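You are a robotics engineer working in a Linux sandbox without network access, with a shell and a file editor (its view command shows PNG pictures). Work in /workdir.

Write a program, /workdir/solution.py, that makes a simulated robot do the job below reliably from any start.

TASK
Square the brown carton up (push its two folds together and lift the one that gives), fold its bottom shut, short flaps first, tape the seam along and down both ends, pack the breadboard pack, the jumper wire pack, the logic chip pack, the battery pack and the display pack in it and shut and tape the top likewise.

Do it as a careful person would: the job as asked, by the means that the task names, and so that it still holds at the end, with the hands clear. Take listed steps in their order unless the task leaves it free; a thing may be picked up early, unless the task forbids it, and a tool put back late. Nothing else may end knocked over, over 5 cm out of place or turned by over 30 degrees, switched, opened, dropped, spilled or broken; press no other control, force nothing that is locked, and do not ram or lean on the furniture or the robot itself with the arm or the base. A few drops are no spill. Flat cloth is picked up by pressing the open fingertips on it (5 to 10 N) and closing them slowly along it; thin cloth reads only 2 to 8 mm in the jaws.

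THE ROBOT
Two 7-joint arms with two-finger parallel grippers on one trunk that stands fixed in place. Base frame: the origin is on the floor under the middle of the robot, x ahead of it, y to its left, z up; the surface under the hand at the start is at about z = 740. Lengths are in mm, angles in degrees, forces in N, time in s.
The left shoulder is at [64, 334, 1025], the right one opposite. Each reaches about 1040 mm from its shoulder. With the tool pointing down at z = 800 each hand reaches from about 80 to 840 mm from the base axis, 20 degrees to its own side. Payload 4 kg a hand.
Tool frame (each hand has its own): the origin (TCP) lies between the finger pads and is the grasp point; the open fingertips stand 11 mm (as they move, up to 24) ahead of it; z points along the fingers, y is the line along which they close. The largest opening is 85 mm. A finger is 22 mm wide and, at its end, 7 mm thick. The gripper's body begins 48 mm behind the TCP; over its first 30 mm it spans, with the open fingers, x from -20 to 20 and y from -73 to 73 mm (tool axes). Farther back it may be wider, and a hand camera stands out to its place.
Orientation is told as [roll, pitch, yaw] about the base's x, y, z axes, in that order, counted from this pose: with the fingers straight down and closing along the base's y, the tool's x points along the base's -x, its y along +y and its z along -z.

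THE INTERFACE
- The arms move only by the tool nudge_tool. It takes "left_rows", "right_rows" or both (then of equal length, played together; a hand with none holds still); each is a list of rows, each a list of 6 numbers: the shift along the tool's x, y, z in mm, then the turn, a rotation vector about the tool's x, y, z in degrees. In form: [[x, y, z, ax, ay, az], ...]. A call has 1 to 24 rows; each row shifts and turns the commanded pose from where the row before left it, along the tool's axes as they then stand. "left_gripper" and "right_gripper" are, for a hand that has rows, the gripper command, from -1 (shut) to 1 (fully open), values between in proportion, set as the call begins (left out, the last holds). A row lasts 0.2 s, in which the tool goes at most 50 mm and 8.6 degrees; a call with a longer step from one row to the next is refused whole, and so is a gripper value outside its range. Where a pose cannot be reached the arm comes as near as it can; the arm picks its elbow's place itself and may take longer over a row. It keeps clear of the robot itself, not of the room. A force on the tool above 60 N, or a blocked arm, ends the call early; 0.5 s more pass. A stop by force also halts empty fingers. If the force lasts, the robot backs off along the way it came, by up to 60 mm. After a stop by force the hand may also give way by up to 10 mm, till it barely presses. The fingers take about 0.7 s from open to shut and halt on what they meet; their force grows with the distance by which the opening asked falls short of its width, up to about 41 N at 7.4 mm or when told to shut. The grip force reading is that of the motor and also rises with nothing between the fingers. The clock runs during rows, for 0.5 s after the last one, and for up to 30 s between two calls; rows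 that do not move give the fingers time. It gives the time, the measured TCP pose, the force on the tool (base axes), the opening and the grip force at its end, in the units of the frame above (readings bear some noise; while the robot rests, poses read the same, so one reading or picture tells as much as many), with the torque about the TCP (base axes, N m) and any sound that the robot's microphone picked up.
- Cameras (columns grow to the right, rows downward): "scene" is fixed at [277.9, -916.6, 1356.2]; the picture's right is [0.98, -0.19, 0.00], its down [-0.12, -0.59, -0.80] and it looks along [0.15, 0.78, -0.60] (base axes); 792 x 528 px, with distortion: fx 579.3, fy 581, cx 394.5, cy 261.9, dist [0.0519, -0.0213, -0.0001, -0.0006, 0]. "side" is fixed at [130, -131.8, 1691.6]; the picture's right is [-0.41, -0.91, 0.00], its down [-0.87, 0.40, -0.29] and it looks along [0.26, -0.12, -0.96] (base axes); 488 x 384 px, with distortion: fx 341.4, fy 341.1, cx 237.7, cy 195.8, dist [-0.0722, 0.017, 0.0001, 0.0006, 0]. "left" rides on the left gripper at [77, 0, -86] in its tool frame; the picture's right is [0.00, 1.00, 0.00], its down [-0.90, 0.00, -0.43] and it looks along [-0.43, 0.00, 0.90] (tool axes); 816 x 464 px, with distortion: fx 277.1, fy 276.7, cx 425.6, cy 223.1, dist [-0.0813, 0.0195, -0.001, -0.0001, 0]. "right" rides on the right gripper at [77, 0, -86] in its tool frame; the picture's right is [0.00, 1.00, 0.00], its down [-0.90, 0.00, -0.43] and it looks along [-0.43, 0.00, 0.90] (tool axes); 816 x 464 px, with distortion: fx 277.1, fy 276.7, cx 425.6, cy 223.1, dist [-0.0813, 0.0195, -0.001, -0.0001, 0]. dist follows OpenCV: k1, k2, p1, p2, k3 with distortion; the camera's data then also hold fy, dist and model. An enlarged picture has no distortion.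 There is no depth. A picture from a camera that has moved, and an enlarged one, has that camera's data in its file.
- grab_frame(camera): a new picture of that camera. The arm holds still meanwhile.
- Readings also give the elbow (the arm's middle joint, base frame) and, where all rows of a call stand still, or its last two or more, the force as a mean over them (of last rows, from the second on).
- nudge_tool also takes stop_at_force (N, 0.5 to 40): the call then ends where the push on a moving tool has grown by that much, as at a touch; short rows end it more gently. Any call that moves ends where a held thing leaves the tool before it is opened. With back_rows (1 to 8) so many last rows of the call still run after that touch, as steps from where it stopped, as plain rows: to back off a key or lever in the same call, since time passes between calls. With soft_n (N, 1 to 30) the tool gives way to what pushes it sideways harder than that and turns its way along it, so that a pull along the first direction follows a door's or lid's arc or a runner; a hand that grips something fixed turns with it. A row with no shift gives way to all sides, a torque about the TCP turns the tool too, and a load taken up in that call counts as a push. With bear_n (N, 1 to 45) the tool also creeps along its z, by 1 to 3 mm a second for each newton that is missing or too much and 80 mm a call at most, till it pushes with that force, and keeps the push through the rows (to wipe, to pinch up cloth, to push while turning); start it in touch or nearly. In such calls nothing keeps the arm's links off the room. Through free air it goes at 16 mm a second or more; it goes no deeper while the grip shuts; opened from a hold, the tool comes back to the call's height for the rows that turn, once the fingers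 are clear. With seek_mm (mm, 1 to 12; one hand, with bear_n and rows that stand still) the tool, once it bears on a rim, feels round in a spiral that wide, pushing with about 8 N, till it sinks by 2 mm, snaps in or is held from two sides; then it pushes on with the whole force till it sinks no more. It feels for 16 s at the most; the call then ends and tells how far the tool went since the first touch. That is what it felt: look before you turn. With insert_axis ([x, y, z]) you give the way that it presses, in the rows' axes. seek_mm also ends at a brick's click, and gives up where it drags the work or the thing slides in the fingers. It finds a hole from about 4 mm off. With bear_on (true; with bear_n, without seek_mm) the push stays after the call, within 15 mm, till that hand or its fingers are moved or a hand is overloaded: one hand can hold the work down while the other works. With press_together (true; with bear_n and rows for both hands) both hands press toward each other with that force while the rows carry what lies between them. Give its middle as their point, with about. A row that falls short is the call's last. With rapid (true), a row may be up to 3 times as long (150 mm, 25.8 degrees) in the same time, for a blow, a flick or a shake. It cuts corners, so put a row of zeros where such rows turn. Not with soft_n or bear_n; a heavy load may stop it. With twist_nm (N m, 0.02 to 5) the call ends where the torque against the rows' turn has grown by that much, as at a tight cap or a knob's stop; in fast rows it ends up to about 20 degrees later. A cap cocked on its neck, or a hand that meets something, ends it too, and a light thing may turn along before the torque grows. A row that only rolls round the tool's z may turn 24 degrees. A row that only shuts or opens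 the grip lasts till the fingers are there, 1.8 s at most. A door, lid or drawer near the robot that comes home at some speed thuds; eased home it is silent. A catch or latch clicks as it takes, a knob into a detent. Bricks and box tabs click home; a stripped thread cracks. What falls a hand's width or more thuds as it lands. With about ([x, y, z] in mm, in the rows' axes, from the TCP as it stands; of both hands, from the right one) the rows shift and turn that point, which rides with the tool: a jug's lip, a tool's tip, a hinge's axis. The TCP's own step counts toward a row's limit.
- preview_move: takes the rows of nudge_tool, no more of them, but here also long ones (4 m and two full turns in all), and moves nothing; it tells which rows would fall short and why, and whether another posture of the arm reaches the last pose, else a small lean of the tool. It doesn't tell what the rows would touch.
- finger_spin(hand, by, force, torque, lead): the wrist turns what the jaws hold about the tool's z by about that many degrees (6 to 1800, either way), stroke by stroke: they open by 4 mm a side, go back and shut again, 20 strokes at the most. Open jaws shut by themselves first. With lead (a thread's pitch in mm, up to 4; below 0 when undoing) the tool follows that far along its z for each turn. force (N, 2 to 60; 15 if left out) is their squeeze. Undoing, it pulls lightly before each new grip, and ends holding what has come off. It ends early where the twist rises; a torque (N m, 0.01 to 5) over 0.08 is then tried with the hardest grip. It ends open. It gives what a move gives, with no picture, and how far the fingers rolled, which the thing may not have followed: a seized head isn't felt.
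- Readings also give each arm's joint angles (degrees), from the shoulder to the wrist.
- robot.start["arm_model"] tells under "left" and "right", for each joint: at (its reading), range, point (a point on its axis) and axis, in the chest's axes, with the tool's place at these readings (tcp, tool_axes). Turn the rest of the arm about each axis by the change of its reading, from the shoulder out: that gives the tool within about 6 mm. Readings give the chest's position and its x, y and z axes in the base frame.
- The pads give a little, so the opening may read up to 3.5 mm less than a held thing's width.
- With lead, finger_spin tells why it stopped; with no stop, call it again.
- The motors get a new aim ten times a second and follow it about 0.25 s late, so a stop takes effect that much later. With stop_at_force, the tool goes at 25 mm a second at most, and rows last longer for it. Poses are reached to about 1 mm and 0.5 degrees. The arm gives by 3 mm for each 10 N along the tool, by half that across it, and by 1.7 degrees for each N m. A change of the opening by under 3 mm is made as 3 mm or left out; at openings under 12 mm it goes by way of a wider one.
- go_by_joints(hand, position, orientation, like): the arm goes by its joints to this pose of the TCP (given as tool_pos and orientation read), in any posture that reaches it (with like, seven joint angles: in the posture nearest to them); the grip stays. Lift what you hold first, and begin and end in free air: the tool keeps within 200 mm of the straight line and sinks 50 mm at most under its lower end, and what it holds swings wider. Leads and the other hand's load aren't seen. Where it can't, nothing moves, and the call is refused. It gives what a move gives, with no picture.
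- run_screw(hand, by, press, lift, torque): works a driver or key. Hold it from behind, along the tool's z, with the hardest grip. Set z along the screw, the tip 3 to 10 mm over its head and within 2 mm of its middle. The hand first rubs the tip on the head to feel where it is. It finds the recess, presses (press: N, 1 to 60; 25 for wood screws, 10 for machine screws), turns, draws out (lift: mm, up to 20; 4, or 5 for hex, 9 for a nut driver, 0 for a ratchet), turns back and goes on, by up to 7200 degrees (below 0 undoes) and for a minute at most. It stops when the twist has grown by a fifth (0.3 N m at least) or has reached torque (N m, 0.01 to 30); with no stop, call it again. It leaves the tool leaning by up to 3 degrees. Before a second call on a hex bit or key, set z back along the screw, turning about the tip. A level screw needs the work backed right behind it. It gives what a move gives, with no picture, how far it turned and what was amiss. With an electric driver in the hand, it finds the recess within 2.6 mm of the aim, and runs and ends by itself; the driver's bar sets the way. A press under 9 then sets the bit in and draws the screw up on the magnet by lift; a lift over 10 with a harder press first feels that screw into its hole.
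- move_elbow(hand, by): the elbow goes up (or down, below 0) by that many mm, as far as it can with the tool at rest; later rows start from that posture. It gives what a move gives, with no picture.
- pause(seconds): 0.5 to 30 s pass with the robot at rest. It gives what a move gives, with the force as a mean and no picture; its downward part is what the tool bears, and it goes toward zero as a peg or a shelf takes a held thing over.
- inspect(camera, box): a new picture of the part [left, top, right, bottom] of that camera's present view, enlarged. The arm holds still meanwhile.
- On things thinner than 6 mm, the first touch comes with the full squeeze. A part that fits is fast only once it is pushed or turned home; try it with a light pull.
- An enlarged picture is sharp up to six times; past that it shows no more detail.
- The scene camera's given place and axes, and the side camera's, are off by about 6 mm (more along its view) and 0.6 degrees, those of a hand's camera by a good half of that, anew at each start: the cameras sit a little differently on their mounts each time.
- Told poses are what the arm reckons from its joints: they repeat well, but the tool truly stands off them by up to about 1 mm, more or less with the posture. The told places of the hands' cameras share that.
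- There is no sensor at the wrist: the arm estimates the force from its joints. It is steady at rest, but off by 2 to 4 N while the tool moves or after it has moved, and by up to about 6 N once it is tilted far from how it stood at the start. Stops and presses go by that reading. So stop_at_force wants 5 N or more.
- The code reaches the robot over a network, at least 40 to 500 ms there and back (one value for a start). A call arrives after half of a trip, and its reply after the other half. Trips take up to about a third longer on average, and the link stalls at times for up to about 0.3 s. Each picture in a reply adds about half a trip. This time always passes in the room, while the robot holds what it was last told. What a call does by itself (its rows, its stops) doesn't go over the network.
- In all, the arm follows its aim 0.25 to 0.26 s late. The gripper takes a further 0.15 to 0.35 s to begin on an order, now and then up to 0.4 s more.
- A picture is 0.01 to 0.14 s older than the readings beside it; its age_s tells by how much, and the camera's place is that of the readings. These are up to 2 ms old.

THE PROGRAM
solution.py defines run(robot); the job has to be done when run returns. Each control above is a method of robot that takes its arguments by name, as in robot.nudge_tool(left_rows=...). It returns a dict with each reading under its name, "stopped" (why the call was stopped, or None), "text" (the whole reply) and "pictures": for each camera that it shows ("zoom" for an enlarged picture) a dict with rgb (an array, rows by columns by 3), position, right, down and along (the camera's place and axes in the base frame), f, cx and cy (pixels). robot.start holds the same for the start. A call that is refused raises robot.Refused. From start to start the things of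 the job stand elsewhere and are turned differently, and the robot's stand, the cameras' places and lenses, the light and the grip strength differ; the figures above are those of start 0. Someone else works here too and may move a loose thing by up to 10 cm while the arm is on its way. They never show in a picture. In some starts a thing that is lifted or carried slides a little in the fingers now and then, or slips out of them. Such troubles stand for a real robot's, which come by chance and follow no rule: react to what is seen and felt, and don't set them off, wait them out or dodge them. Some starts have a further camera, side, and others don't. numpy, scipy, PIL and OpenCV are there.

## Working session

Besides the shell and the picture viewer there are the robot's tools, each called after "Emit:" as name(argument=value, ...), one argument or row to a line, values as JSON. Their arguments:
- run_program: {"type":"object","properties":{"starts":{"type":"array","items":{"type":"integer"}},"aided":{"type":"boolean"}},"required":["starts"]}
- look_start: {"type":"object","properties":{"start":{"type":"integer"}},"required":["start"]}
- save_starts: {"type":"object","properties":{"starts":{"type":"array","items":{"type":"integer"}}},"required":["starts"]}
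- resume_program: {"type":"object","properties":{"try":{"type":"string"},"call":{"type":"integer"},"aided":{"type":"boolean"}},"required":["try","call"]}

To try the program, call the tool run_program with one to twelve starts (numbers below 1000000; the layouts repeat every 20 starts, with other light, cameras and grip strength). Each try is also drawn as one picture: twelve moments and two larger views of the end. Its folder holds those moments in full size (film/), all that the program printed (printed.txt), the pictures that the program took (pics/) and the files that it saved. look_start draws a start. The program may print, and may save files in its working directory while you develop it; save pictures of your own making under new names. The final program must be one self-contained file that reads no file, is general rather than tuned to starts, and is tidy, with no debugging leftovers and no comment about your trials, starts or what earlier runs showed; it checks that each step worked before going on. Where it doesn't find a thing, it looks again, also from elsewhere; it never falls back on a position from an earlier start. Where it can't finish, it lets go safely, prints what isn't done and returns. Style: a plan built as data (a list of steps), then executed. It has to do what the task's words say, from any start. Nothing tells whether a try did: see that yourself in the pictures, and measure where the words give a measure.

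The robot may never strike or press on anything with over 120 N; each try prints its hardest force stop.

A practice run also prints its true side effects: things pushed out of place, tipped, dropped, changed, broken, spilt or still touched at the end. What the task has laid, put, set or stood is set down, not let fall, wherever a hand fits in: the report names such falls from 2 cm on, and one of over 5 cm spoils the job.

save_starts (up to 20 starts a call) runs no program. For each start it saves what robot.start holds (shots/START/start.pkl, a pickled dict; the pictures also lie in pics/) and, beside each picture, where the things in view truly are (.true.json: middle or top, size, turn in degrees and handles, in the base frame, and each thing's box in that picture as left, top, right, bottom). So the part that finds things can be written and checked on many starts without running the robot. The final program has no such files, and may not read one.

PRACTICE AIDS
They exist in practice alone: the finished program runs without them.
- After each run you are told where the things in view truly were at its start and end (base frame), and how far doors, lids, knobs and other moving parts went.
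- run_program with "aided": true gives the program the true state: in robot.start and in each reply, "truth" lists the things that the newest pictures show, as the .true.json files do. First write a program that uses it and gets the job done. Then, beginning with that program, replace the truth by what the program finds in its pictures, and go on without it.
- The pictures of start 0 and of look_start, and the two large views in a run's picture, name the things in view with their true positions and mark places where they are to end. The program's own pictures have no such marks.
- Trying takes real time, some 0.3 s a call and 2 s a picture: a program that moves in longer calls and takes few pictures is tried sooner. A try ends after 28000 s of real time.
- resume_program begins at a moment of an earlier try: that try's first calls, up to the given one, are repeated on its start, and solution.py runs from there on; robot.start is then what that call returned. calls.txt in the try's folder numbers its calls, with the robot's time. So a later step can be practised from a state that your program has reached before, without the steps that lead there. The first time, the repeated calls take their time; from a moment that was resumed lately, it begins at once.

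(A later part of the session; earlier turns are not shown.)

```bash
cd /workdir && cat src/d_job.py
```

```text
# ---------------------------------------------------------------- the job

ACROSS = -12.0          # the carton's yaw with a short flap by each hand
WATCH = -70.0           # the way that the left camera faces while it looks at the carton
ELSEWHERE = np.array([(0, 0), (-60, 60), (50, -50)])     # shifts of a camera that has not found a thing
FREE = TABLE + 260      # above this the hands are clear of everything
TRIES = 4               # for each step
SQUARING = np.array([   # the walls' angle, the push, the hands' leans, the right tips' depth and their press
    (2, 18, 0, 0, 6, 0), (4, 20, 0, 0, 6, 0), (7, 16, 0, 0, 6, 0), (12, 10, 0, 0, 6, 0), (20, 5, 0, 0, 6, 0),
    (30, 3, 0, 0, 6, 0), (45, 2, 8, 4, 9, 0), (60, 2, 15, 10, 12, 0), (75, 2, 22, 15, 15, 0), (90, 2, 28, 24, 17, 0),
    (100, 1, 30, 42, 18, 5), (110, 1, 30, 45, 19, 7), (120, 1, 30, 45, 20, 8)], float)


def taping_yaw(place):
    """The carton's yaw at which the right arm reaches its far end and the gun's handle passes the shoulder."""
    return -56 - 0.15 * (place[0] - 420) + 0.12 * (place[1] + 240)


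def camera_over(place, height, facing=0., lean=15.):
    """The pose that has a hand's camera this high over a place of the table; at a lean of 25 it looks straight down."""
    axes = attitude(facing, lean, facing + 180)
    return T(np.r_[place[:2], TABLE + height] - axes @ CAMERA_AT, axes)


def stretch(hand, pose):
    """How far the wrist is from the shoulder."""
    return norm(at(pose, [0, 0, -WRIST]) - SHOULDER[hand])


def within_reach(hand, pose):
    """A pose in free air, shifted level so that the arm is neither stretched nor has its wrist over the shoulder."""
    way = at(pose, [0, 0, -WRIST]) - SHOULDER[hand]
    far = norm(way[:2])
    return T(way * [1, 1, 0] * (np.clip(far, 370, np.sqrt(700 ** 2 - way[2] ** 2)) / far - 1)) @ pose


def straightened(flat, share=1.):
    """The frame of the flat carton, turned about its middle toward a yaw at which both arms can square it."""
    yaw = heading(flat[:3, 0])
    return flat @ T([0, -75, 0], Rz(share * (np.clip(yaw, -8, 22) - yaw))) @ T([0, 75, 0])


def handle_lean(gun):
    """The lean with which the right hand can take a gun that lies like this, without the elbow folding up."""
    return next((lean for lean in range(GUN_LEAN, 0, -4) if stretch('right', gun @ gun_grip(lean + 5)) > 258), 0)


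def over_gun(gun):
    return raised(gun @ gun_grip(15), 170)


def between(a, b, share):
    """A pose on the way from a to b, which differ by a shift and a turn about the upright."""
    turn = heading((b[:3, :3] @ a[:3, :3].T)[:, 0])
    return T(a[:3, 3] + share * (b[:3, 3] - a[:3, 3]), Rz(share * turn) @ a[:3, :3])


class Job:
    def __init__(self, robot):
        self.arms = Arms(robot)
        self.eyes = Eyes(self.arms)
        self.front = self.side = None       # the table's front and right edges
        self.place = None                   # where the carton is worked on
        self.carton = self.tray = self.gun = None
        self.gun_home = self.gun_rest = None    # where the gun belongs, and where it lies between uses
        self.grip = None                    # the right hand's pose in the frame of the gun that it holds
        self.packs = {}                     # where each was last seen
        self.taken_from = None              # the left hand's pose when it took the pack that it holds
        self.packed = []

    # ------------------------------------------------------------ looking

    def survey(self):
        """Find the table's edges, the tray, the flat carton and the gun, and choose the work place."""
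        arms, eyes = self.arms, self.eyes
        for shift in ELSEWHERE:
            arms.fly('right', camera_over(shift + [520, -560], 420))
            arms.fly('left', camera_over(shift + [480, -130], 420))
            self.front, self.side, self.tray, self.carton, self.gun = found = eyes.survey()
            if all(thing is not None for thing in found):
                break
        else:
            raise Trouble('the table, the tray, the carton and the gun were not all found')
        self.place = np.array([np.clip(self.front + 140, 385, 480), min(-235, box(self.tray, TRAY)[..., 1].min() - 135)])

    def look_at_carton(self, *others):
        """Measure the carton, by its model or by one of the others if that fits better, and return its top."""
        arms, eyes = self.arms, self.eyes
        if eyes.just_looked():
            return self.carton.top()
        for shift in np.r_[ELSEWHERE[:1], ELSEWHERE]:
            carton = self.carton
            middle, height = carton.frame[:2, 3] + shift, carton.highest() - TABLE + 250
            if carton.skew < -80:
                hand = 'right'
                arms.go(left=camera_over(middle + [0, 300], 300), lw=OPEN)
                arms.go(right=camera_over(middle, 280), rw=OPEN)
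            else:
                hand, ahead, lying = 'left', Rz(WATCH)[:2, 0], carton.frame[2, 0] > 0.9
                if not arms.holding['right']:
                    arms.go(right=camera_over(middle + 300 * ahead, height - 20, WATCH, -10))
                arms.go(left=camera_over(middle - (160 if lying else 25) * ahead, height, WATCH, 40 if lying else 25),
                        lw=OPEN)
            found = eyes.carton(hand, [carton, *others])
            if found is not None:
                self.carton = found
                if norm(found.frame[:2, 3] - carton.frame[:2, 3]) < 45:
                    return found.top()
        raise Trouble('the carton was not found')

    def expect(self, carton, *others):
        """Measure the carton, which should have become like this model but may have stayed as it was."""
        before, self.carton = self.carton, carton
        self.look_at_carton(before, *others)
        return self.carton

    def check_unmoved(self):
        if self.eyes.carton_has_moved(self.carton):
            raise Trouble('the carton has been moved')

    def look_at_gun(self):
        """Find the gun from where the right hand is, else from elsewhere."""
        gun = self.eyes.gun(self.gun)
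        for shift in ELSEWHERE:
            if gun is None:
                self.arms.go(right=camera_over(self.gun[:2, 3] + shift, 340))
                gun = self.eyes.gun(self.gun)
        if gun is None:
            raise Trouble('the tape gun was not found')
        self.gun = gun

    def look_at_pack(self, name):
        """Find a pack from where the left hand is, else from over the tray."""
        pack = self.eyes.pack(name, self.packs[name][:3, 3], 110, self.tray) if name in self.packs else None
        for shift in ELSEWHERE:
            if pack is None:
                self.arms.go(left=camera_over(self.tray[:2, 3] + shift, 370, lean=20), lw=OPEN)
                pack = self.eyes.pack(name, self.tray[:3, 3], 280, self.tray)
        if pack is None:
            raise Trouble('the %s was not found' % name)
        self.packs[name] = pack

    # ------------------------------------------------------------ getting clear

    def retreat(self):
        """Draw both hands back and up into free air. A held pack goes back to where it lay; the gun is kept."""
        arms = self.arms
        arms.bearing.clear()
        for hand in HANDS:
            arms.take_stock(hand)
        with suppress(Trouble):
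            arms.move(**{h[0] + 'w': max(arms.opening(h) + 6, 30) for h in HANDS if not arms.holding[h]}, wait=3)
        low = [h for h in HANDS if arms.aimed[h][2, 3] < FREE]
        for rise in (False, True):
            goals = {h: raised(arms.aimed[h], FREE - arms.aimed[h][2, 3]) if rise else arms.aimed[h] @ T([0, 0, -25])
                     for h in low}
            with suppress(Trouble):
                if goals:
                    arms.move(**goals, step=25)
        with suppress(Trouble):
            if arms.holding['left']:
                self.set_pack_down(self.taken_from, self.high_over(self.taken_from))

    def let_go(self):
        """Put the gun back where it belongs, and leave the hands clear."""
        with suppress(Trouble):
            self.put_gun_back()
        self.retreat()

    # ------------------------------------------------------------ squaring

    def make_room(self):
        """Lay the gun further right if it is in the way, and slide the flat carton clear of the tray."""
        left_side = [(v, 136 if abs(v) <= 30 else 106, 0) for v in range(-120, 121, 10)]
        right_side = [(v, -297 if abs(v) <= 70 else -258, 0) for v in range(-120, 121, 10)]

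        def swept(flat, side):
            return np.array([at(straightened(flat, share), side) for share in (0, 0.5, 1)])

        for attempt in range(4):
            self.look_at_carton()
            flat = goal = self.carton.ground()
            tight = distance_to(self.tray, TRAY, swept(flat, left_side)) < 3
            while tight and distance_to(self.tray, TRAY, swept(goal, left_side)) < 12:
                goal = T([0, -2, 0]) @ goal
            in_the_way = (distance_to(self.gun, GUN_SIZE, swept(goal, right_side)) < 3 or handle_lean(self.gun) < GUN_LEAN
                          or distance_to(self.gun, GUN_SIZE, np.r_[self.place, TABLE]) < 220)
            if in_the_way and self.gun_rest is None:
                self.move_gun(T([min(self.gun[0, 3], self.front + 200), min(self.gun[1, 3], self.side + 75), self.gun[2, 3]]))
            elif tight:
                self.slide_flat(flat, goal)
            else:
                return
        raise Trouble('the flat carton did not slide clear of the tray')

    def slide_flat(self, flat, goal):
        arms = self.arms
        press = tips_at([0, -75, 4 * CARD - 5], attitude(0), OPEN)
        arms.move(right=raised(flat @ press, 35), rw=OPEN)
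        self.check_unmoved()
        arms.move(right=flat @ press, step=8)
        dev.note('pressed')  #dev
        arms.move(right=T([0, -4, 0]) @ goal @ press, step=6)
        dev.note('slid')  #dev
        arms.move(right=raised(goal @ press, 60), step=25)
        self.carton = lying_carton(goal, FLAT)

    def square_carton(self):
        """Push the folds together, lift the right one, and bend the walls well past square so that they stay."""
        arms = self.arms
        if self.carton.skew < -80:
            self.make_room()
        self.look_at_carton()
        found, start = self.carton.ground(), max(2., 89 + self.carton.skew)
        flat = straightened(found) if start < 30 else found
        slide = np.clip(flat[1, 3] + 260, 75, 140) if start < 30 else 0

        def shift(angle):
            return slide * max((cos(angle) - cos(start)) / 0.8, -1)

        def stage(angle, push):
            numbers = [np.interp(angle, SQUARING[:, 0], column) for column in SQUARING.T[1:]]
            return [numbers[0] if push is None else push] + numbers[1:]

        def stop(angle, push=None, frame=flat):
            push, lean = stage(angle, push)[:2]
            corner = [0, 106 - push + shift(angle) + 3 * sin(angle), 1.5 + 2 * FINGER * sin(lean)]
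            return frame @ T(corner, Rx(-lean)) @ tips_at([0, FINGER, 0], attitude(90), 44)

        def lift(angle, push=None, frame=flat):
            push, _, lean, low, press = stage(angle, push)
            fold = [0, -105 + shift(angle) - (151 - press) * cos(angle) + push - 1.5 * sin(angle),
                    8 + (150 - press) * sin(angle - 2 * cos(min(angle, 90))) - 3 * sin(angle)]
            return frame @ T(fold, Rx(-lean)) @ tips_at([0, -FINGER, -low], attitude(-90), 44)

        def both(stages, **options):
            if stages:
                arms.move(left=[stop(*each) for each in stages], right=[lift(*each) for each in stages], **options)

        left, right = stop(start, -7, found), lift(start, -8, found)
        arms.go(left=raised(left, 150), right=raised(right, 150), lw=44, rw=44)
        arms.move(left=raised(left, 25), right=raised(right, 25), step=35)
        self.check_unmoved()
        if arms.move(left=left, right=right, step=6, stop_at_force=12):
            raise Trouble('the fingers did not get down beside the folds')
        dev.note('down')  #dev
        if start < 30:
            both([(start, 5, straightened(found, share)) for share in (0, 0.25, 0.5, 0.75, 1)], step=6)
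        dev.note('straight')  #dev
        both([(start,)] + [(angle,) for angle in SQUARING[:, 0] if start < angle <= 30], step=5)
        dev.note('a30')  #dev
        both([(angle,) for angle in SQUARING[:, 0] if max(start, 30) < angle <= 100], step=12, turn=6)
        dev.note('a100')  #dev
        arms.keep_pressing('right')
        out = arms.aimed['left'] @ T([15, 0, -15])
        arms.move(left=[out, T(flat[:3, :3] @ [0, 60, 50]) @ out, T(flat[:3, :3] @ [0, 190, 130]) @ out], step=25)
        arms.move(right=[lift(110), lift(120), lift(130)], step=8)
        arms.move(right=raised(lift(138), -14), step=4, stop_at_force=8)
        dev.note('a135')  #dev
        arms.pause(7)
        arms.move(right=[raised(lift(angle, 0), 2) for angle in (125, 115, 105, 95)]
                  + [lift(90, -15), raised(lift(90, -30), 60)], step=15)
        dev.note('released')  #dev
        flat = flat @ T([0, shift(90), 0])
        if self.expect(*(lying_carton(flat, skew) for skew in (0, -30, -60))).skew < -8:
            raise Trouble('the carton has not stayed square')

    # ------------------------------------------------------------ turning the carton

    def tumble(self, walls, yaw, inward=0., aside=0.):
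        """Clamp two opposite walls between the hands, turn the carton a quarter over and set it on the work place.

        walls: 0 for the long ones, 1 for the ends; inward: how far from the middle toward the open end
        the hands take hold; aside: how far to the right of the work place. Returns the carton's new model.
        """
        arms = self.arms
        self.look_at_carton()
        carton = self.carton
        axis = carton.frame[:3, walls] * np.sign(carton.frame[1, walls])
        start, start_yaw = carton.frame[:3, 3], heading(axis) - 90
        turned = Rz(-start_yaw) @ carton.frame[:3, :3]

        def carrier(share, clear=0.):
            axes = Rz(start_yaw + share * (yaw - start_yaw)) @ Ry(90 * share)
            place = start[:2] + share * (self.place - [0, aside] - start[:2])
            return T(np.r_[place, carton.rest_height(axes @ turned) + clear], axes)

        def clamp(hand, gap):
            out = np.array([0, SIDE[hand], 0])
            axes = Ry(-18 if hand == 'left' else -33) @ attitude(-90 * SIDE[hand], 55, 90 * SIDE[hand])
            return touching(out * ((WIDTH, LENGTH)[walls] + CARD + gap) - inward * turned[:, 2], out, axes, 40)

        def both(stages, **options):
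            arms.move(**{h: [frame @ clamp(h, gap) for frame, gap in stages] for h in HANDS}, **options)

        above = carton.highest() - start[2] + 20
        both([(carrier(0, above), 35), (carrier(0), 25)], lw=40, rw=40)
        self.check_unmoved()
        both([(carrier(0), 4), (carrier(0), -9)], step=12)
< truncated lines 300-357 >
...ush the short flaps in past level at once, and hold them till they have set."""
        arms = self.arms
        self.turn_carton(ACROSS)
        top = self.carton.top()

        def pose(hand, fold, gap=0.):
            side = SIDE[hand]
            out = np.array([0, side, 0.])
            normal = out * cos(fold) + UP * sin(fold)
            point = [0, side * LENGTH, SHORT_HINGE - LID] + 55 * (UP * cos(fold) - out * sin(fold)) + normal * (CARD + gap)
            return top @ touching(point, normal, attitude(90 * side, 12, 90 * side), 0)

        def both(folds, gap=0., lift=0., **options):
            arms.move(**{h: [raised(pose(h, f, gap), lift) for f in folds] for h in HANDS}, **options)

        both([0], 18, 70, lw=0, rw=0)
        self.check_unmoved()
        both([0], 18)
        both(np.linspace(0, bend, 10), step=12)
        dev.note('bent')  #dev
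        arms.pause(12)
        both(np.linspace(bend, 60, 5), step=20)
        both([55], 10, 80)
        if self.expect(self.carton.folded(0, 0, 0.6 * bend)).flaps[2] < 30:
            raise Trouble('the short flaps have not stayed in')

    def fold_long_flaps(self):
        """The right hand keeps the short flaps level while the left folds its flap; then the right folds its own."""
        arms = self.arms
        self.turn_carton()
        top = self.carton.top()

        def bridge(height):
            return top @ tips_at([50, 0, SHORT_HINGE - LID + CARD + height], attitude(0), OPEN)

        def on_edge(fold, gap=0.):
            lean = np.interp(fold, [0, 50], [24, 40])
            edge = np.array([-WIDTH + FLAP * sin(fold) - CARD * cos(fold), 20, FLAP * cos(fold) + CARD * (sin(fold) - 1)])
            slope = min(lean, 90 - fold)
            heel = edge - 14 * np.array([cos(slope), 0, sin(slope)]) + [0, 0, gap]
            axes = attitude(0, lean, 180)
            return top @ tips_at(heel + FINGER * axes[:, 0], axes, 60)

        def outside(fold, gap=0.):
            normal = np.array([cos(fold), 0, sin(fold)])
            point = np.array([WIDTH - 55 * sin(fold), 10, 55 * cos(fold) - CARD]) + normal * (CARD + gap)
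            return top @ touching(point, normal, attitude(0, 28, 0), 60)

        start = self.carton.flaps[0]
        arms.move(left=on_edge(start, 50), right=bridge(130), lw=60, rw=OPEN)
        self.check_unmoved()
        arms.move(left=on_edge(start, 8), right=bridge(35), step=30)
        arms.move(right=bridge(-2), step=12)
        dev.note('bridge')  #dev
        arms.move(left=[on_edge(max(start, fold), gap) for fold, gap in ((0, -5), (10, -6), (20, -6))], step=6)
        dev.note('n20')  #dev
        arms.move(left=[on_edge(max(start, 35), -5), on_edge(50, -4)], step=8)
        dev.note('n50')  #dev
        arms.keep_pressing('left')
        arms.move(right=[bridge(60), bridge(110)], step=30)
        arms.move(left=[on_edge(65, -4), on_edge(80, -4), on_edge(90, -11)], right=raised(outside(0, 20), 50), rw=60, step=12)
        arms.keep_pressing('left')
        dev.note('n90')  #dev
        arms.move(right=[outside(0, 20), outside(0, 5)], step=25)
        arms.move(right=[outside(fold) for fold in (0, 10, 20, 35)] + [outside(50, -1), outside(68, -3)], step=8)
        dev.note('f68')  #dev
        arms.keep_pressing('right')
        arms.move(left=[on_edge(90), on_edge(75), on_edge(60), on_edge(45), on_edge(40, 30)], step=15)
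        arms.move(right=[outside(80, -4), outside(90, -6)], step=8)
        dev.note('f90')  #dev
        arms.pause(5)
        arms.move(right=[outside(75), outside(60), outside(45), raised(outside(40), 40)], step=15)
        if min(self.expect(*(self.carton.folded(*long, 88) for long in ((48, 48), (48, 8), (8, 48)))).flaps[:2]) < 35:
            raise Trouble('the long flaps have not stayed in')

    # ------------------------------------------------------------ packing

    def pack(self, name):
        """Take a pack across its width and set it on its stack in the carton."""
        arms, pack = self.arms, PACKS[name]
        width, height = pack.size[1:]
        lean, facing, along = ((0, -90, 35), (15, 90, -53))[pack.stack]
        if not self.packed or self.eyes.carton_has_moved(self.carton):
            self.turn_carton(ACROSS)
        self.take_pack(name, tips_at([0, 0, 7 - height / 2], attitude(0, lean, 0), width))
        floor = CARD - SHORT_HINGE + sum(PACKS[other].size[2] for other in self.packed if PACKS[other].stack == pack.stack)
        stack = self.carton.frame @ T([0, along, floor + height / 2])
        goal = self.carton.frame @ tips_at([0, along, floor + 7], attitude(facing, lean, facing), width)
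        arms.move(left=[within_reach('left', pose) for pose in arms.level_way('left', self.high_over(goal))] + [self.hover(goal)])
        self.check_unmoved()
        held = self.eyes.pack_in_hand(name, inv(self.taken_from) @ self.packs[name])
        slid = stack[:3, 3] - (goal @ held)[:3, 3]
        dev.note('over', f1(slid))  #dev
        goal = T(np.clip(slid, -8, 20 * UP + 8)) @ goal
        self.set_pack_down(goal, self.hover(goal))
        if self.eyes.pack(name, stack[:3, 3], 40) is None:
            print('The %s was set down in the carton, but is not seen to lie level there.' % name)
        self.packed.append(name)

    def hover(self, pose, clear=35):
        """The pose, raised to just above the carton's flaps."""
        return raised(pose, self.carton.highest() + clear - pose[2, 3])

    def high_over(self, pose):
        return within_reach('left', self.hover(pose, 58))

    def take_pack(self, name, grip):
        arms, width = self.arms, PACKS[name].size[1]

        def awkward(pose):
            roll = abs(wrap(heading(pose[:3, 0]) - arms.outward('left', pose)))
            room = min(distance_to(self.carton.frame, (2 * WIDTH, 2 * LENGTH), at(pose, HAND)),
                       self.front + 430 - at(pose, HAND)[:, 0].max())
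            return (roll / 20 + max(roll - 165, 0) * 9 + max(25 - room, 0) + max(stretch('left', pose) - 640, 0)
                    - 25 * arms.is_near('left', raised(pose, 55)))

        def best_hold():
            return min((self.packs[name] @ T(rotation=Rz(turn)) @ grip for turn in (0, 180)), key=awkward)

        if name not in self.packs:
            self.look_at_pack(name)
        arms.go(left=self.high_over(best_hold()), lw=width + 14)
        self.look_at_pack(name)
        hold = best_hold()
        for attempt in range(3):
            if not arms.is_near('left', hold, 300, 30):
                arms.move(left=self.high_over(hold))
            arms.move(left=raised(hold, 55))
            self.look_at_pack(name)
            hold = best_hold()
            if arms.is_near('left', raised(hold, 55)):
                break
        else:
            raise Trouble('the %s was not found at rest' % name)
        arms.move(left=raised(hold, 28), step=20)
        if arms.move(left=hold, step=6, stop_at_force=9) and arms.pose('left')[2, 3] > hold[2, 3] + 4:
            raise Trouble('the fingers did not get down beside the %s' % name)
        arms.move(lw=0, wait=4)
        dev.note('grip ' + name)  #dev
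        if abs(arms.opening('left') - width + 1) > 5:
            raise Trouble('the fingers did not close on the %s' % name)
        arms.holding['left'], self.taken_from = width, hold
        arms.move(left=raised(hold, 40), step=12)
        arms.move(left=self.high_over(hold), step=35)

    def set_pack_down(self, goal, above):
        arms, width = self.arms, self.arms.holding['left']
        arms.move(left=arms.level_way('left', above) + [raised(goal, 40), raised(goal, 16)], step=25)
        arms.move(left=raised(goal, -8), step=3, stop_at_force=6)
        dev.note('set', f1(arms.pose('left')[:3, 3] - goal[:3, 3]))  #dev
        arms.holding['left'] = 0
        arms.move(lw=width + 8, wait=3)
        arms.move(left=[raised(goal, 40), above], step=35)

    # ------------------------------------------------------------ the tape gun

    def take_gun(self, lean=GUN_LEAN, lift=200):
        arms, grip = self.arms, gun_grip(lean)
        if arms.holding['right']:
            return
        arms.go(right=over_gun(self.gun), rw=50)
        self.look_at_gun()
        for attempt in range(3):
            arms.go(right=raised(self.gun @ grip, 60))
            closer = self.eyes.gun(self.gun)
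            self.gun = self.gun if closer is None else closer
            if arms.is_near('right', raised(self.gun @ grip, 60)):
                break
        if self.gun_home is None:
            self.gun_home = self.gun
        arms.move(right=raised(self.gun @ grip, 35), step=20)
        if arms.move(right=self.gun @ grip, step=6, stop_at_force=12):
            raise Trouble('the fingers did not get down beside the handle')
        arms.move(rw=0, wait=5)
        if not 17 < arms.opening('right') < 27:
            raise Trouble('the fingers did not close on the handle')
        arms.holding['right'], self.grip = 22, grip
        arms.move(right=raised(self.gun @ grip, 30), step=12)
        arms.move(right=raised(self.gun @ grip, lift), step=30)
        dev.note('gun')  #dev

    def lay_gun(self, where):
        arms = self.arms
        arms.move(right=raised(where @ self.grip, max(40, arms.aimed['right'][2, 3] - where[2, 3])))
        arms.move(right=raised(where @ self.grip, 40), step=35)
        grip = where @ self.eyes.grip(self.grip)
        arms.move(right=raised(grip, 15), step=20)
        arms.move(right=raised(grip, -8), step=4, stop_at_force=7)
        dev.note('down', f1(arms.pose('right')[:3, 3] - grip[:3, 3]))  #dev
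        arms.holding['right'], self.gun = 0, where
        arms.move(rw=50, wait=4)
        arms.move(right=[raised(arms.aimed['right'], 60), over_gun(where)], step=35)
        self.look_at_gun()

    def gun_lies_at(self, where):
        off = step_between(where, self.gun)
        return not self.arms.holding['right'] and norm(off[:3]) < 20 and norm(off[3:]) < 12

    def move_gun(self, where):
        self.take_gun(min(handle_lean(self.gun), handle_lean(where)), 40)
        self.lay_gun(where)
        self.gun_rest = where

    def put_gun_down(self):
        if self.arms.holding['right']:
            self.lay_gun(self.gun_home if self.gun_rest is None else self.gun_rest)

    def put_gun_back(self):
        self.put_gun_down()
        if self.gun_home is not None and not self.gun_lies_at(self.gun_home):
            self.move_gun(self.gun_home)
            if not self.gun_lies_at(self.gun_home):
                raise Trouble('the tape gun does not lie where it lay')

    def tape_seam(self):
        """Roll the tape up the far end, along the seam and down the near end, while the left hand holds."""
        arms = self.arms
        self.take_gun()
        arms.fly('right', T([40, 0, 0]) @ raised(self.gun @ self.grip, 200))
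        self.grip = self.eyes.grip(self.grip)
        top = self.look_at_carton()

        def straddle(height):
            axes = attitude(31, 25, 211)
            return top @ tips_at(np.array([-7, -48, height]) + FINGER * axes[:, 0], axes, OPEN)

        def anchor(height, x=-58):
            axes = attitude(0, 45, 180)
            return top @ tips_at(np.array([x, 0, height]) + FINGER * axes[:, 0], axes, OPEN)

        def roll(*stages, **options):
            arms.move(right=[top @ gun_upright(*stage) @ self.grip for stage in stages], **options)

        def beside(u):
            return top @ T([150, 0, 60], Ry(-35)) @ gun_upright(u, 0, -25) @ self.grip

        end = LENGTH + CARD + ROLLER
        arms.move(left=straddle(70))
        self.check_unmoved()
        arms.move(left=[straddle(45), straddle(-12)], step=12)
        arms.keep_pressing('left')
        dev.note('straddle')  #dev
        arms.move(right=beside(110))
        roll((end + 10, 30, -5), (end + 12, 5, -3))
        self.grip = self.eyes.grip(self.grip)
        roll((end + 8, -TAB, 1), step=25)
        dev.note('free')  #dev
        lag = at(inv(top) @ arms.pose('right') @ inv(self.grip), ROLLER_AT)[1] - end - 8
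        roll((end - 11 - lag, -TAB, 1), step=5, wait=1)
        dev.note('wall')  #dev
        roll((end - 11 - lag, -8, 1), step=8)
        dev.note('up')  #dev
        roll((end - 8, 4, 1), (end - 11, 10, 0), (end - 20, 9.5, 0), (end - 30, 7, 0), step=4)
        dev.note('corner')  #dev
        roll((37, 6, -5), step=10)
        dev.note('half')  #dev
        arms.keep_pressing('right')
        arms.move(left=straddle(40), step=20)
        arms.move(left=[T(top[:3, :3] @ [-80, -10, 0]) @ straddle(50), anchor(40, -75), anchor(10)], step=35)
        arms.move(left=anchor(-13), step=8)
        arms.keep_pressing('left')
        self.grip = self.eyes.grip(self.grip)
        dev.note('anchor')  #dev
        roll((-10, 6, -15), (-60, 5, -38), (-104, 5, -52), step=10, turn=4)
        dev.note('end')  #dev
        roll((10 - end, 7, -52), (2 - end, 5, -52), (-end - 10, 2, -52), (-end - 10, -9, -52), (7 - end, -10, -52), step=4)
        dev.note('over')  #dev
        roll((7 - end, -TAB, -52), step=8)
        dev.note('down')  #dev
        roll((4 - end, -TAB, -40), (-1 - end, -TAB, -25), step=6, turn=3)
        dev.note('cut')  #dev
        roll((-end - 30, -TAB, -20), step=15)
        roll((-end - 35, 30, -30), step=25)
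        arms.move(left=[anchor(10), anchor(90, -110)], step=30)
        arms.move(right=beside(-end))
        dev.note('away')  #dev
        arms.move(right=T([40, 0, 0]) @ raised(self.gun @ self.grip, 200))
        arms.go(right=arms.aimed['right'])
        if min(self.expect(self.carton.folded(90, 90, 90)).flaps[:2]) < 78:
            raise Trouble('the tape does not hold the flaps shut')
        self.check_tape()

    def check_tape(self):
        """Look for the tape on the seam and, from beyond each end, on that end."""
        top = self.carton.top()
        for side in (0, -1, 1):
            if side:
                self.arms.move(left=camera_over(at(top, [0, 190 * side, 0]), top[2, 3] - TABLE + 190, WATCH, 25))
            if not self.eyes.tape(top, side):
                raise Trouble('the tape is missing on the %s' % ('seam', 'far end', 'near end')[side])


def plan():
    """The steps of the job: what each does, the method that does it and that method's arguments."""
    def shut(end, bend):
        return [('fold the short %s flaps' % end, Job.fold_short_flaps, bend),
                ('fold the long %s flaps' % end, Job.fold_long_flaps),
                ('tape the %s' % end, Job.tape_seam),
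                ('put the tape gun down', Job.put_gun_back if end == 'top' else Job.put_gun_down)]

    return [('find the things', Job.survey),
            ('square the carton up', Job.square_carton),
            ('stand it bottom up', Job.stand_bottom_up),
            *shut('bottom', 125),
            ('turn the carton on its end', Job.stand_on_end),
            ('turn the carton on its bottom', Job.stand_on_bottom),
            *[('pack the %s' % name, Job.pack, name) for name in PACKS],
            *shut('top', 103)]
```

```bash
cd /workdir && sed -n 296,360p src/d_job.py && cat src/e_run.py
```

```text
        above = carton.highest() - start[2] + 20
        both([(carrier(0, above), 35), (carrier(0), 25)], lw=40, rw=40)
        self.check_unmoved()
        both([(carrier(0), 4), (carrier(0), -9)], step=12)
        dev.note('clamped')  #dev
        both([(carrier(0, 20), -9)], step=15)
        both([(carrier(share, 20), -9) for share in np.linspace(0, 1, 10)[1:]], step=25, turn=6)
        dev.note('turned')  #dev
        both([(carrier(1, 5), -9), (carrier(1), -9)], step=8)
        both([(carrier(1), 3), (carrier(1, 20), 22)], step=12)
        dev.note('set')  #dev
        after = carton._replace(frame=carrier(1) @ T(rotation=turned))
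        both([(carrier(1, after.highest() - after.frame[2, 3] + 20), 35)])
        return after

    def check_turned(self, after):
        if self.expect(after).frame[2, :3] @ after.frame[2, :3] < 0.9:
            raise Trouble('the carton has not turned over')

    def stand_bottom_up(self):
        self.check_turned(self.tumble(1, -10))

    def stand_on_end(self):
        self.check_turned(self.tumble(0, -7))

    def stand_on_bottom(self):
        after = self.tumble(0, -2, 18, 35)
        dev.end = 'top'  #dev
        self.check_turned(Carton(after.frame @ T(rotation=Rx(180)), -after.skew, after.under, after.flaps))

    def turn_carton(self, wanted=None):
        """Slide the carton by one long flap to the work place, and turn it to the yaw wanted, or for taping."""
        arms, wanted = self.arms, wanted or taping_yaw(self.place)
        top, goal = self.look_at_carton(), T(np.r_[self.place, self.carton.top()[2, 3]], Rz(wanted))
        for attempt in range(3):
            if self.is_placed(wanted):
                return
            carton = self.carton
            pinch = T([WIDTH - 55 * sin(carton.flaps[1]), WIDTH * sin(carton.skew), 55 - CARD], attitude(90))
            arms.move(left=T([0, 100, 0]) @ arms.aimed['left'], right=raised(top @ pinch, 70), rw=50)
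            self.check_unmoved()
            if arms.move(right=top @ pinch, step=25):
                raise Trouble('the fingers did not get round the flap')
            arms.move(rw=0, wait=4)
            dev.note('pinched')  #dev
            way = [between(top, goal, share) @ raised(pinch, 2) for share in np.linspace(0, 1, 6)]
            arms.move(right=way + [goal @ pinch], step=15, turn=5)
            arms.move(rw=40, wait=3)
            arms.move(right=raised(goal @ pinch, 80))
            self.carton = carton._replace(frame=goal @ T([0, 0, -LID]))
            top = self.look_at_carton()
        if not self.is_placed(wanted):
            raise Trouble('the carton does not stay at the work place')

    def is_placed(self, yaw):
        frame = self.carton.frame
        return norm(frame[:2, 3] - self.place) < 15 and abs(wrap(heading(frame[:3, 0]) - yaw)) < 6

    # ------------------------------------------------------------ flaps

    def fold_short_flaps(self, bend):
        """Both hands push the short flaps in past level at once, and hold them till they have set."""
        arms = self.arms
        self.turn_carton(ACROSS)
        top = self.carton.top()


def carry_out(job, what, method, *arguments):
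    """Do one step. After a trouble the hands draw back and the step begins anew. Tells whether it got done."""
    for attempt in range(TRIES):
        try:
            method(job, *arguments)
            return True
        except Trouble as trouble:
            print('Could not %s: %s.' % (what, trouble))
            dev.trouble(trouble)  #dev
            job.retreat()
    return False


def run(robot):
    job, steps = Job(robot), plan()
    dev.begin(job)  #dev
    for number, step in enumerate(steps):
        if not dev.step(number, step[0]): continue  #dev
        if not carry_out(job, *step):
            job.let_go()
            print('Not done: %s.' % '; '.join(rest[0] for rest in steps[number:]))
            return
    dev.log('DONE t%.0f calls %d pics %d' % (job.arms.now['t'], dev.n, dev.pics))  #dev
    print('The carton is packed, and taped at the bottom and at the top.')
```

```bash
cd /workdir && cat src/a_base.py
```

```text
"""Square a flat carton, tape its bottom shut, pack five packs in it and tape its top shut.

Lengths are in mm, angles in degrees, forces in N. Poses are 4x4 matrices in the base frame.
"""
import re
from collections import namedtuple
from contextlib import suppress

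import cv2
import numpy as np
from scipy.optimize import least_squares
from scipy.spatial.transform import Rotation

TABLE = 740.0
HANDS = ('left', 'right')
SIDE = {'left': 1, 'right': -1}
SHOULDER = {'left': np.array([64., 334., 1025.]), 'right': np.array([64., -334., 1025.])}
UPPER_ARM, FOREARM = 421.0, 314.5
WRIST = 310.0       # from the grasp point back to the wrist
FINGER = 11.0       # half the width of a finger
OPEN = 85.0
CAMERA_AT = np.array([77., 0., -86.])
HAND = np.array([(x, side * y, z) for x, y, z in ((105, 20, -100), (85, 50, -150), (20, 75, -65), (-20, 75, -65), (-56, 20, -100))
                 for side in (-1, 1)])      # the outline of a hand with its camera


class Trouble(Exception):
    """A step did not go as it should."""


class OutOfReach(Trouble):
    """An arm fell short of a pose."""


class Dropped(Trouble):
    """A held thing has left the fingers."""


# ---------------------------------------------------------------- geometry

inv = np.linalg.inv
norm = np.linalg.norm
UP = np.array([0, 0, 1.])
DOWN = np.diag([-1., 1., -1.])


def cos(a):
    return np.cos(np.radians(a))


def sin(a):
    return np.sin(np.radians(a))


def wrap(a, period=360):
    return (a + period / 2) % period - period / 2


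def heading(v):
    return float(np.degrees(np.arctan2(v[1], v[0])))


def Rx(a):
    return np.array([[1, 0, 0], [0, cos(a), -sin(a)], [0, sin(a), cos(a)]])


def Ry(a):
    return np.array([[cos(a), 0, sin(a)], [0, 1, 0], [-sin(a), 0, cos(a)]])


def Rz(a):
    return np.array([[cos(a), -sin(a), 0], [sin(a), cos(a), 0], [0, 0, 1]])


def T(position=(0, 0, 0), rotation=None):
    pose = np.eye(4)
    pose[:3, 3] = position
    if rotation is not None:
        pose[:3, :3] = rotation
    return pose


def at(frame, points):
    """Points given in a frame, in that frame's parent."""
    return np.asarray(points, float) @ frame[:3, :3].T + frame[:3, 3]


def raised(pose, height):
    return T([0, 0, height]) @ pose


def step_between(a, b):
    """The shift and the turn from pose a to pose b, in a's axes."""
    d = inv(a) @ b
    return np.r_[d[:3, 3], Rotation.from_matrix(d[:3, :3]).as_rotvec(degrees=True)]


def swing(lean, toward):
    return Rz(toward) @ Ry(lean) @ Rz(-toward)


def attitude(facing, lean=0., toward=0.):
    """Tool axes with the camera on the side `facing` and the wrist leaning toward `toward`."""
    return swing(lean, toward) @ Rz(facing + 180) @ DOWN


def lean_and_facing(pose):
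    """The inverse of attitude(), with the lean as a vector."""
    up = -pose[:3, 2]
    lean, toward = np.degrees(np.arccos(np.clip(up[2], -1, 1))), heading(up)
    return lean * np.array([cos(toward), sin(toward)]), heading(swing(lean, toward).T @ pose[:3, 0])


def tip_ahead(opening):
    """How far the fingertips stand ahead of the grasp point."""
    return 11 + 57.15 * (np.sqrt(1 - (opening / 114.3 - 0.087) ** 2) - 0.754)


def tips_at(point, axes, opening):
    """The pose that has the middle of the fingertips at a point."""
    return T(np.asarray(point, float) - axes[:, 2] * tip_ahead(opening), axes)


def touching(point, normal, axes, opening):
    """The pose whose foremost fingertip edge lies at a point of a surface with this normal."""
    normal = np.asarray(normal, float)
    shift = sum(axes[:, i] * half * np.tanh(6 * axes[:, i] @ normal)
                for i, half in ((0, FINGER), (1, opening / 2 + 7)))
    return tips_at(np.asarray(point, float) + shift, axes, opening)


def plain_posture(hand, pose):
    """The joint angles that reach a pose with the elbow up and the wrist bent forward."""
    reach = at(pose, [0, 0, -WRIST]) - SHOULDER[hand]
    bend = np.degrees(np.arccos(np.clip((reach @ reach - UPPER_ARM ** 2 - FOREARM ** 2) / (2 * UPPER_ARM * FOREARM), -1, 1)))
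    pitch = heading([reach[2], norm(reach[:2])]) - heading([UPPER_ARM + FOREARM * cos(bend), FOREARM * sin(bend)])
    wrist = (Rz(heading(reach)) @ Ry(pitch + bend)).T @ pose[:3, :3] @ Rz(180)
    swivel, tilt, roll = Rotation.from_matrix(wrist).as_euler('ZYZ', degrees=True)
    side = SIDE[hand]
    return np.array([-side * heading(reach), pitch, 0, bend, side * swivel, tilt, side * roll])


# ---------------------------------------------------------------- the arms

class Arms:
    """Moves the hands through lists of poses and keeps the newest readings."""

    def __init__(self, robot):
        self.robot = robot
        self.now = robot.start
        self.aimed = {}                         # the commanded poses
        self.facing = {}                        # their facing, counted on past a full turn
        self.bearing = {}                       # poses with which a hand keeps pressing
        self.holding = {h: 0 for h in HANDS}    # the width of what a hand holds
        self.sounds = []
        for hand in HANDS:
            self.take_stock(hand)

    def call(self, name, **args):
        try:
            reply = getattr(self.robot, name)(**args)
        except self.robot.Refused as refusal:
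            raise Trouble('%s was refused: %s' % (name, refusal))
        if 'left_tool_pos' in reply:
            self.now = reply
        self.sounds += re.findall(r'heard: (.*)', reply['text'])
        dev.called(self, name, reply)  #dev
        return reply

    def pose(self, hand):
        turn = Rotation.from_euler('xyz', self.now[hand + '_orientation'], degrees=True)
        return T(self.now[hand + '_tool_pos'], turn.as_matrix() @ DOWN)

    def force(self, hand):
        return np.array(self.now[hand + '_wrist_force'], float)

    def opening(self, hand):
        return self.now[hand + '_opening']

    def give(self, hand):
        """How far the hand is pushed off its commanded place."""
        return self.pose(hand)[:3, 3] - self.aimed[hand][:3, 3]

    def is_near(self, hand, pose, shift=20, turn=5):
        step = step_between(self.aimed[hand], pose)
        return norm(step[:3]) < shift and norm(step[3:]) < turn

    def outward(self, hand, pose):
        return heading(pose[:3, 3] - SHOULDER[hand])

    def take_stock(self, hand):
        """Read the pose, and from the last joint how far the wrist is wound."""
        self.aimed[hand] = pose = self.pose(hand)
        wound = self.outward(hand, pose) - SIDE[hand] * self.now[hand + '_joint angles'][6]
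        self.facing[hand] = wound + wrap(lean_and_facing(pose)[1] - wound)

    def knots(self, hand, poses):
        """Position, lean and facing of each pose, rolling the way that the wrist can."""
        knots, last = [], self.facing[hand]
        for pose in poses:
            lean, facing = lean_and_facing(pose)
            middle = last if abs(wrap(facing - last)) < 30 else self.outward(hand, pose)
            last = middle + wrap(facing - middle)
            knots.append(np.r_[pose[:3, 3], lean, last])
        return knots

    @staticmethod
    def pose_of(knot):
        return T(knot[:3], attitude(knot[5], norm(knot[3:5]), heading(knot[3:5])))

    def level_way(self, hand, goal):
        """Poses on the way to a goal that differs from the hand's pose by a shift and a turn about the upright."""
        first, last = self.knots(hand, [self.aimed[hand], goal])
        count = int(abs(last[5] - first[5]) / 23) + 1
        return [T(knot[:3], Rz(knot[5] - last[5]) @ goal[:3, :3]) for knot in np.linspace(first, last, count + 1)[1:]]

    def divide(self, goals, step, turn):
        """Cut the hands' ways into rows of equal number."""
        count = max(len(poses) for poses in goals.values())
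        knots = {h: self.knots(h, [self.aimed[h]] + p + p[-1:] * (count - len(p))) for h, p in goals.items()}
        ways = {h: k[:1] for h, k in knots.items()}
        for i in range(count):
            rows = 1
            while True:
                parts = {h: np.linspace(k[i], k[i + 1], rows + 1) for h, k in knots.items()}
                need = max(max(norm(p[1, :3] - p[0, :3]) / step, abs(p[1, 5] - p[0, 5]) / 20,
                               max(norm(step_between(self.pose_of(a), self.pose_of(b))[3:])
                                   for a, b in zip(p, p[1:])) / turn) for p in parts.values())
                if need <= 1.001:
                    break
                rows = max(rows + 1, int(rows * need))
            for hand, part in parts.items():
                ways[hand] += list(part[1:])
        return ways

    def move(self, left=None, right=None, lw=None, rw=None, step=45., turn=8., wait=0, **options):
        """Go through poses with either hand or both; lw and rw are openings, set at the outset.

        Returns True if a touch that was asked for ended the move.
        """
        goals, openings = {}, {'left': lw, 'right': rw}
        for hand, poses in (('left', left), ('right', right)):
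            if poses is not None:
                self.bearing.pop(hand, None)
                goals[hand] = list(poses) if isinstance(poses, list) else [poses]
            elif hand in self.bearing or openings[hand] is not None:
                goals[hand] = [self.bearing.get(hand, self.aimed[hand])]
        ways = {h: way + way[-1:] * wait for h, way in self.divide(goals, step, turn).items()}
        grips = {h + '_gripper': float(np.clip(w / 42.5 - 1, -1, 1)) for h, w in openings.items() if w is not None}
        done, total = 0, len(next(iter(ways.values()))) - 1
        while done < total:
            end = min(total, done + 24)
            rows = {}
            for hand, way in ways.items():
                poses = [self.pose_of(knot) for knot in way[done:end + 1]]
                rows[hand + '_rows'] = [step_between(a, b).tolist() for a, b in zip(poses, poses[1:])]
                self.aimed[hand], self.facing[hand] = poses[-1], way[end][5]
            reply = self.call('nudge_tool', **rows, **grips, **options)
            short = 'out of reach' in reply['text']
            if reply['stopped'] or short:
                for hand in HANDS if reply['stopped'] else ways:
                    self.take_stock(hand)
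            self.check_holds()
            if short:
                raise OutOfReach('a pose was out of reach')
            if reply['stopped'] and 'left the tool' in reply['text']:
                row = min(total, done + int(re.search(r'stopped in row (\d+)', reply['text']).group(1)))
                rest = {h: [self.pose_of(k) for k in way[row:]] for h, way in ways.items() if h not in self.bearing}
                return self.move(**rest, lw=lw, rw=rw, step=max(step, 20.), turn=8.3, **options)
            if reply['stopped'] and 'as was asked' in reply['text']:
                return True
            if reply['stopped']:
                raise Trouble('the arm was stopped: %s' % reply['stopped'])
            done, grips = end, {}
        return False

    def move_one(self, hand, poses=None, opening=None, **options):
        return self.move(**{hand: poses, hand[0] + 'w': opening}, **options)

    def check_holds(self):
        for hand, width in self.holding.items():
            if width and self.opening(hand) < width / 2:
                self.holding[hand] = 0
                raise Dropped('the %s hand lost what it held' % hand)

    def keep_pressing(self, hand):
        self.bearing[hand] = self.aimed[hand]

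    def fly(self, hand, pose):
        """Go to a pose by the joints, into the plain posture."""
        angles = Rotation.from_matrix(pose[:3, :3] @ DOWN).as_euler('xyz', degrees=True)
        self.call('go_by_joints', hand=hand, position=pose[:3, 3].tolist(), orientation=angles.tolist(),
                  like=plain_posture(hand, pose).tolist())
        self.take_stock(hand)

    def go(self, **goals):
        """Move through free air; an arm that has got twisted rises first and then goes by the joints."""
        for hand in HANDS:
            joints, goal = self.now[hand + '_joint angles'], goals.get(hand)
            twisted = abs(joints[0]) > 130 or joints[1] < 3 or abs(joints[2]) > 60 or abs(joints[4]) > 120 or joints[5] < 0
            if goal is not None and twisted:
                rise = goal[2, 3] - self.aimed[hand][2, 3]
                if rise > 20:
                    with suppress(OutOfReach):
                        self.move_one(hand, raised(self.aimed[hand], rise))
                self.fly(hand, goal)
        self.move(**goals)

    def pause(self, seconds):
        self.call('pause', seconds=seconds)

    def picture(self, camera):
        return self.call('grab_frame', camera=camera)['pictures'][camera]
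```

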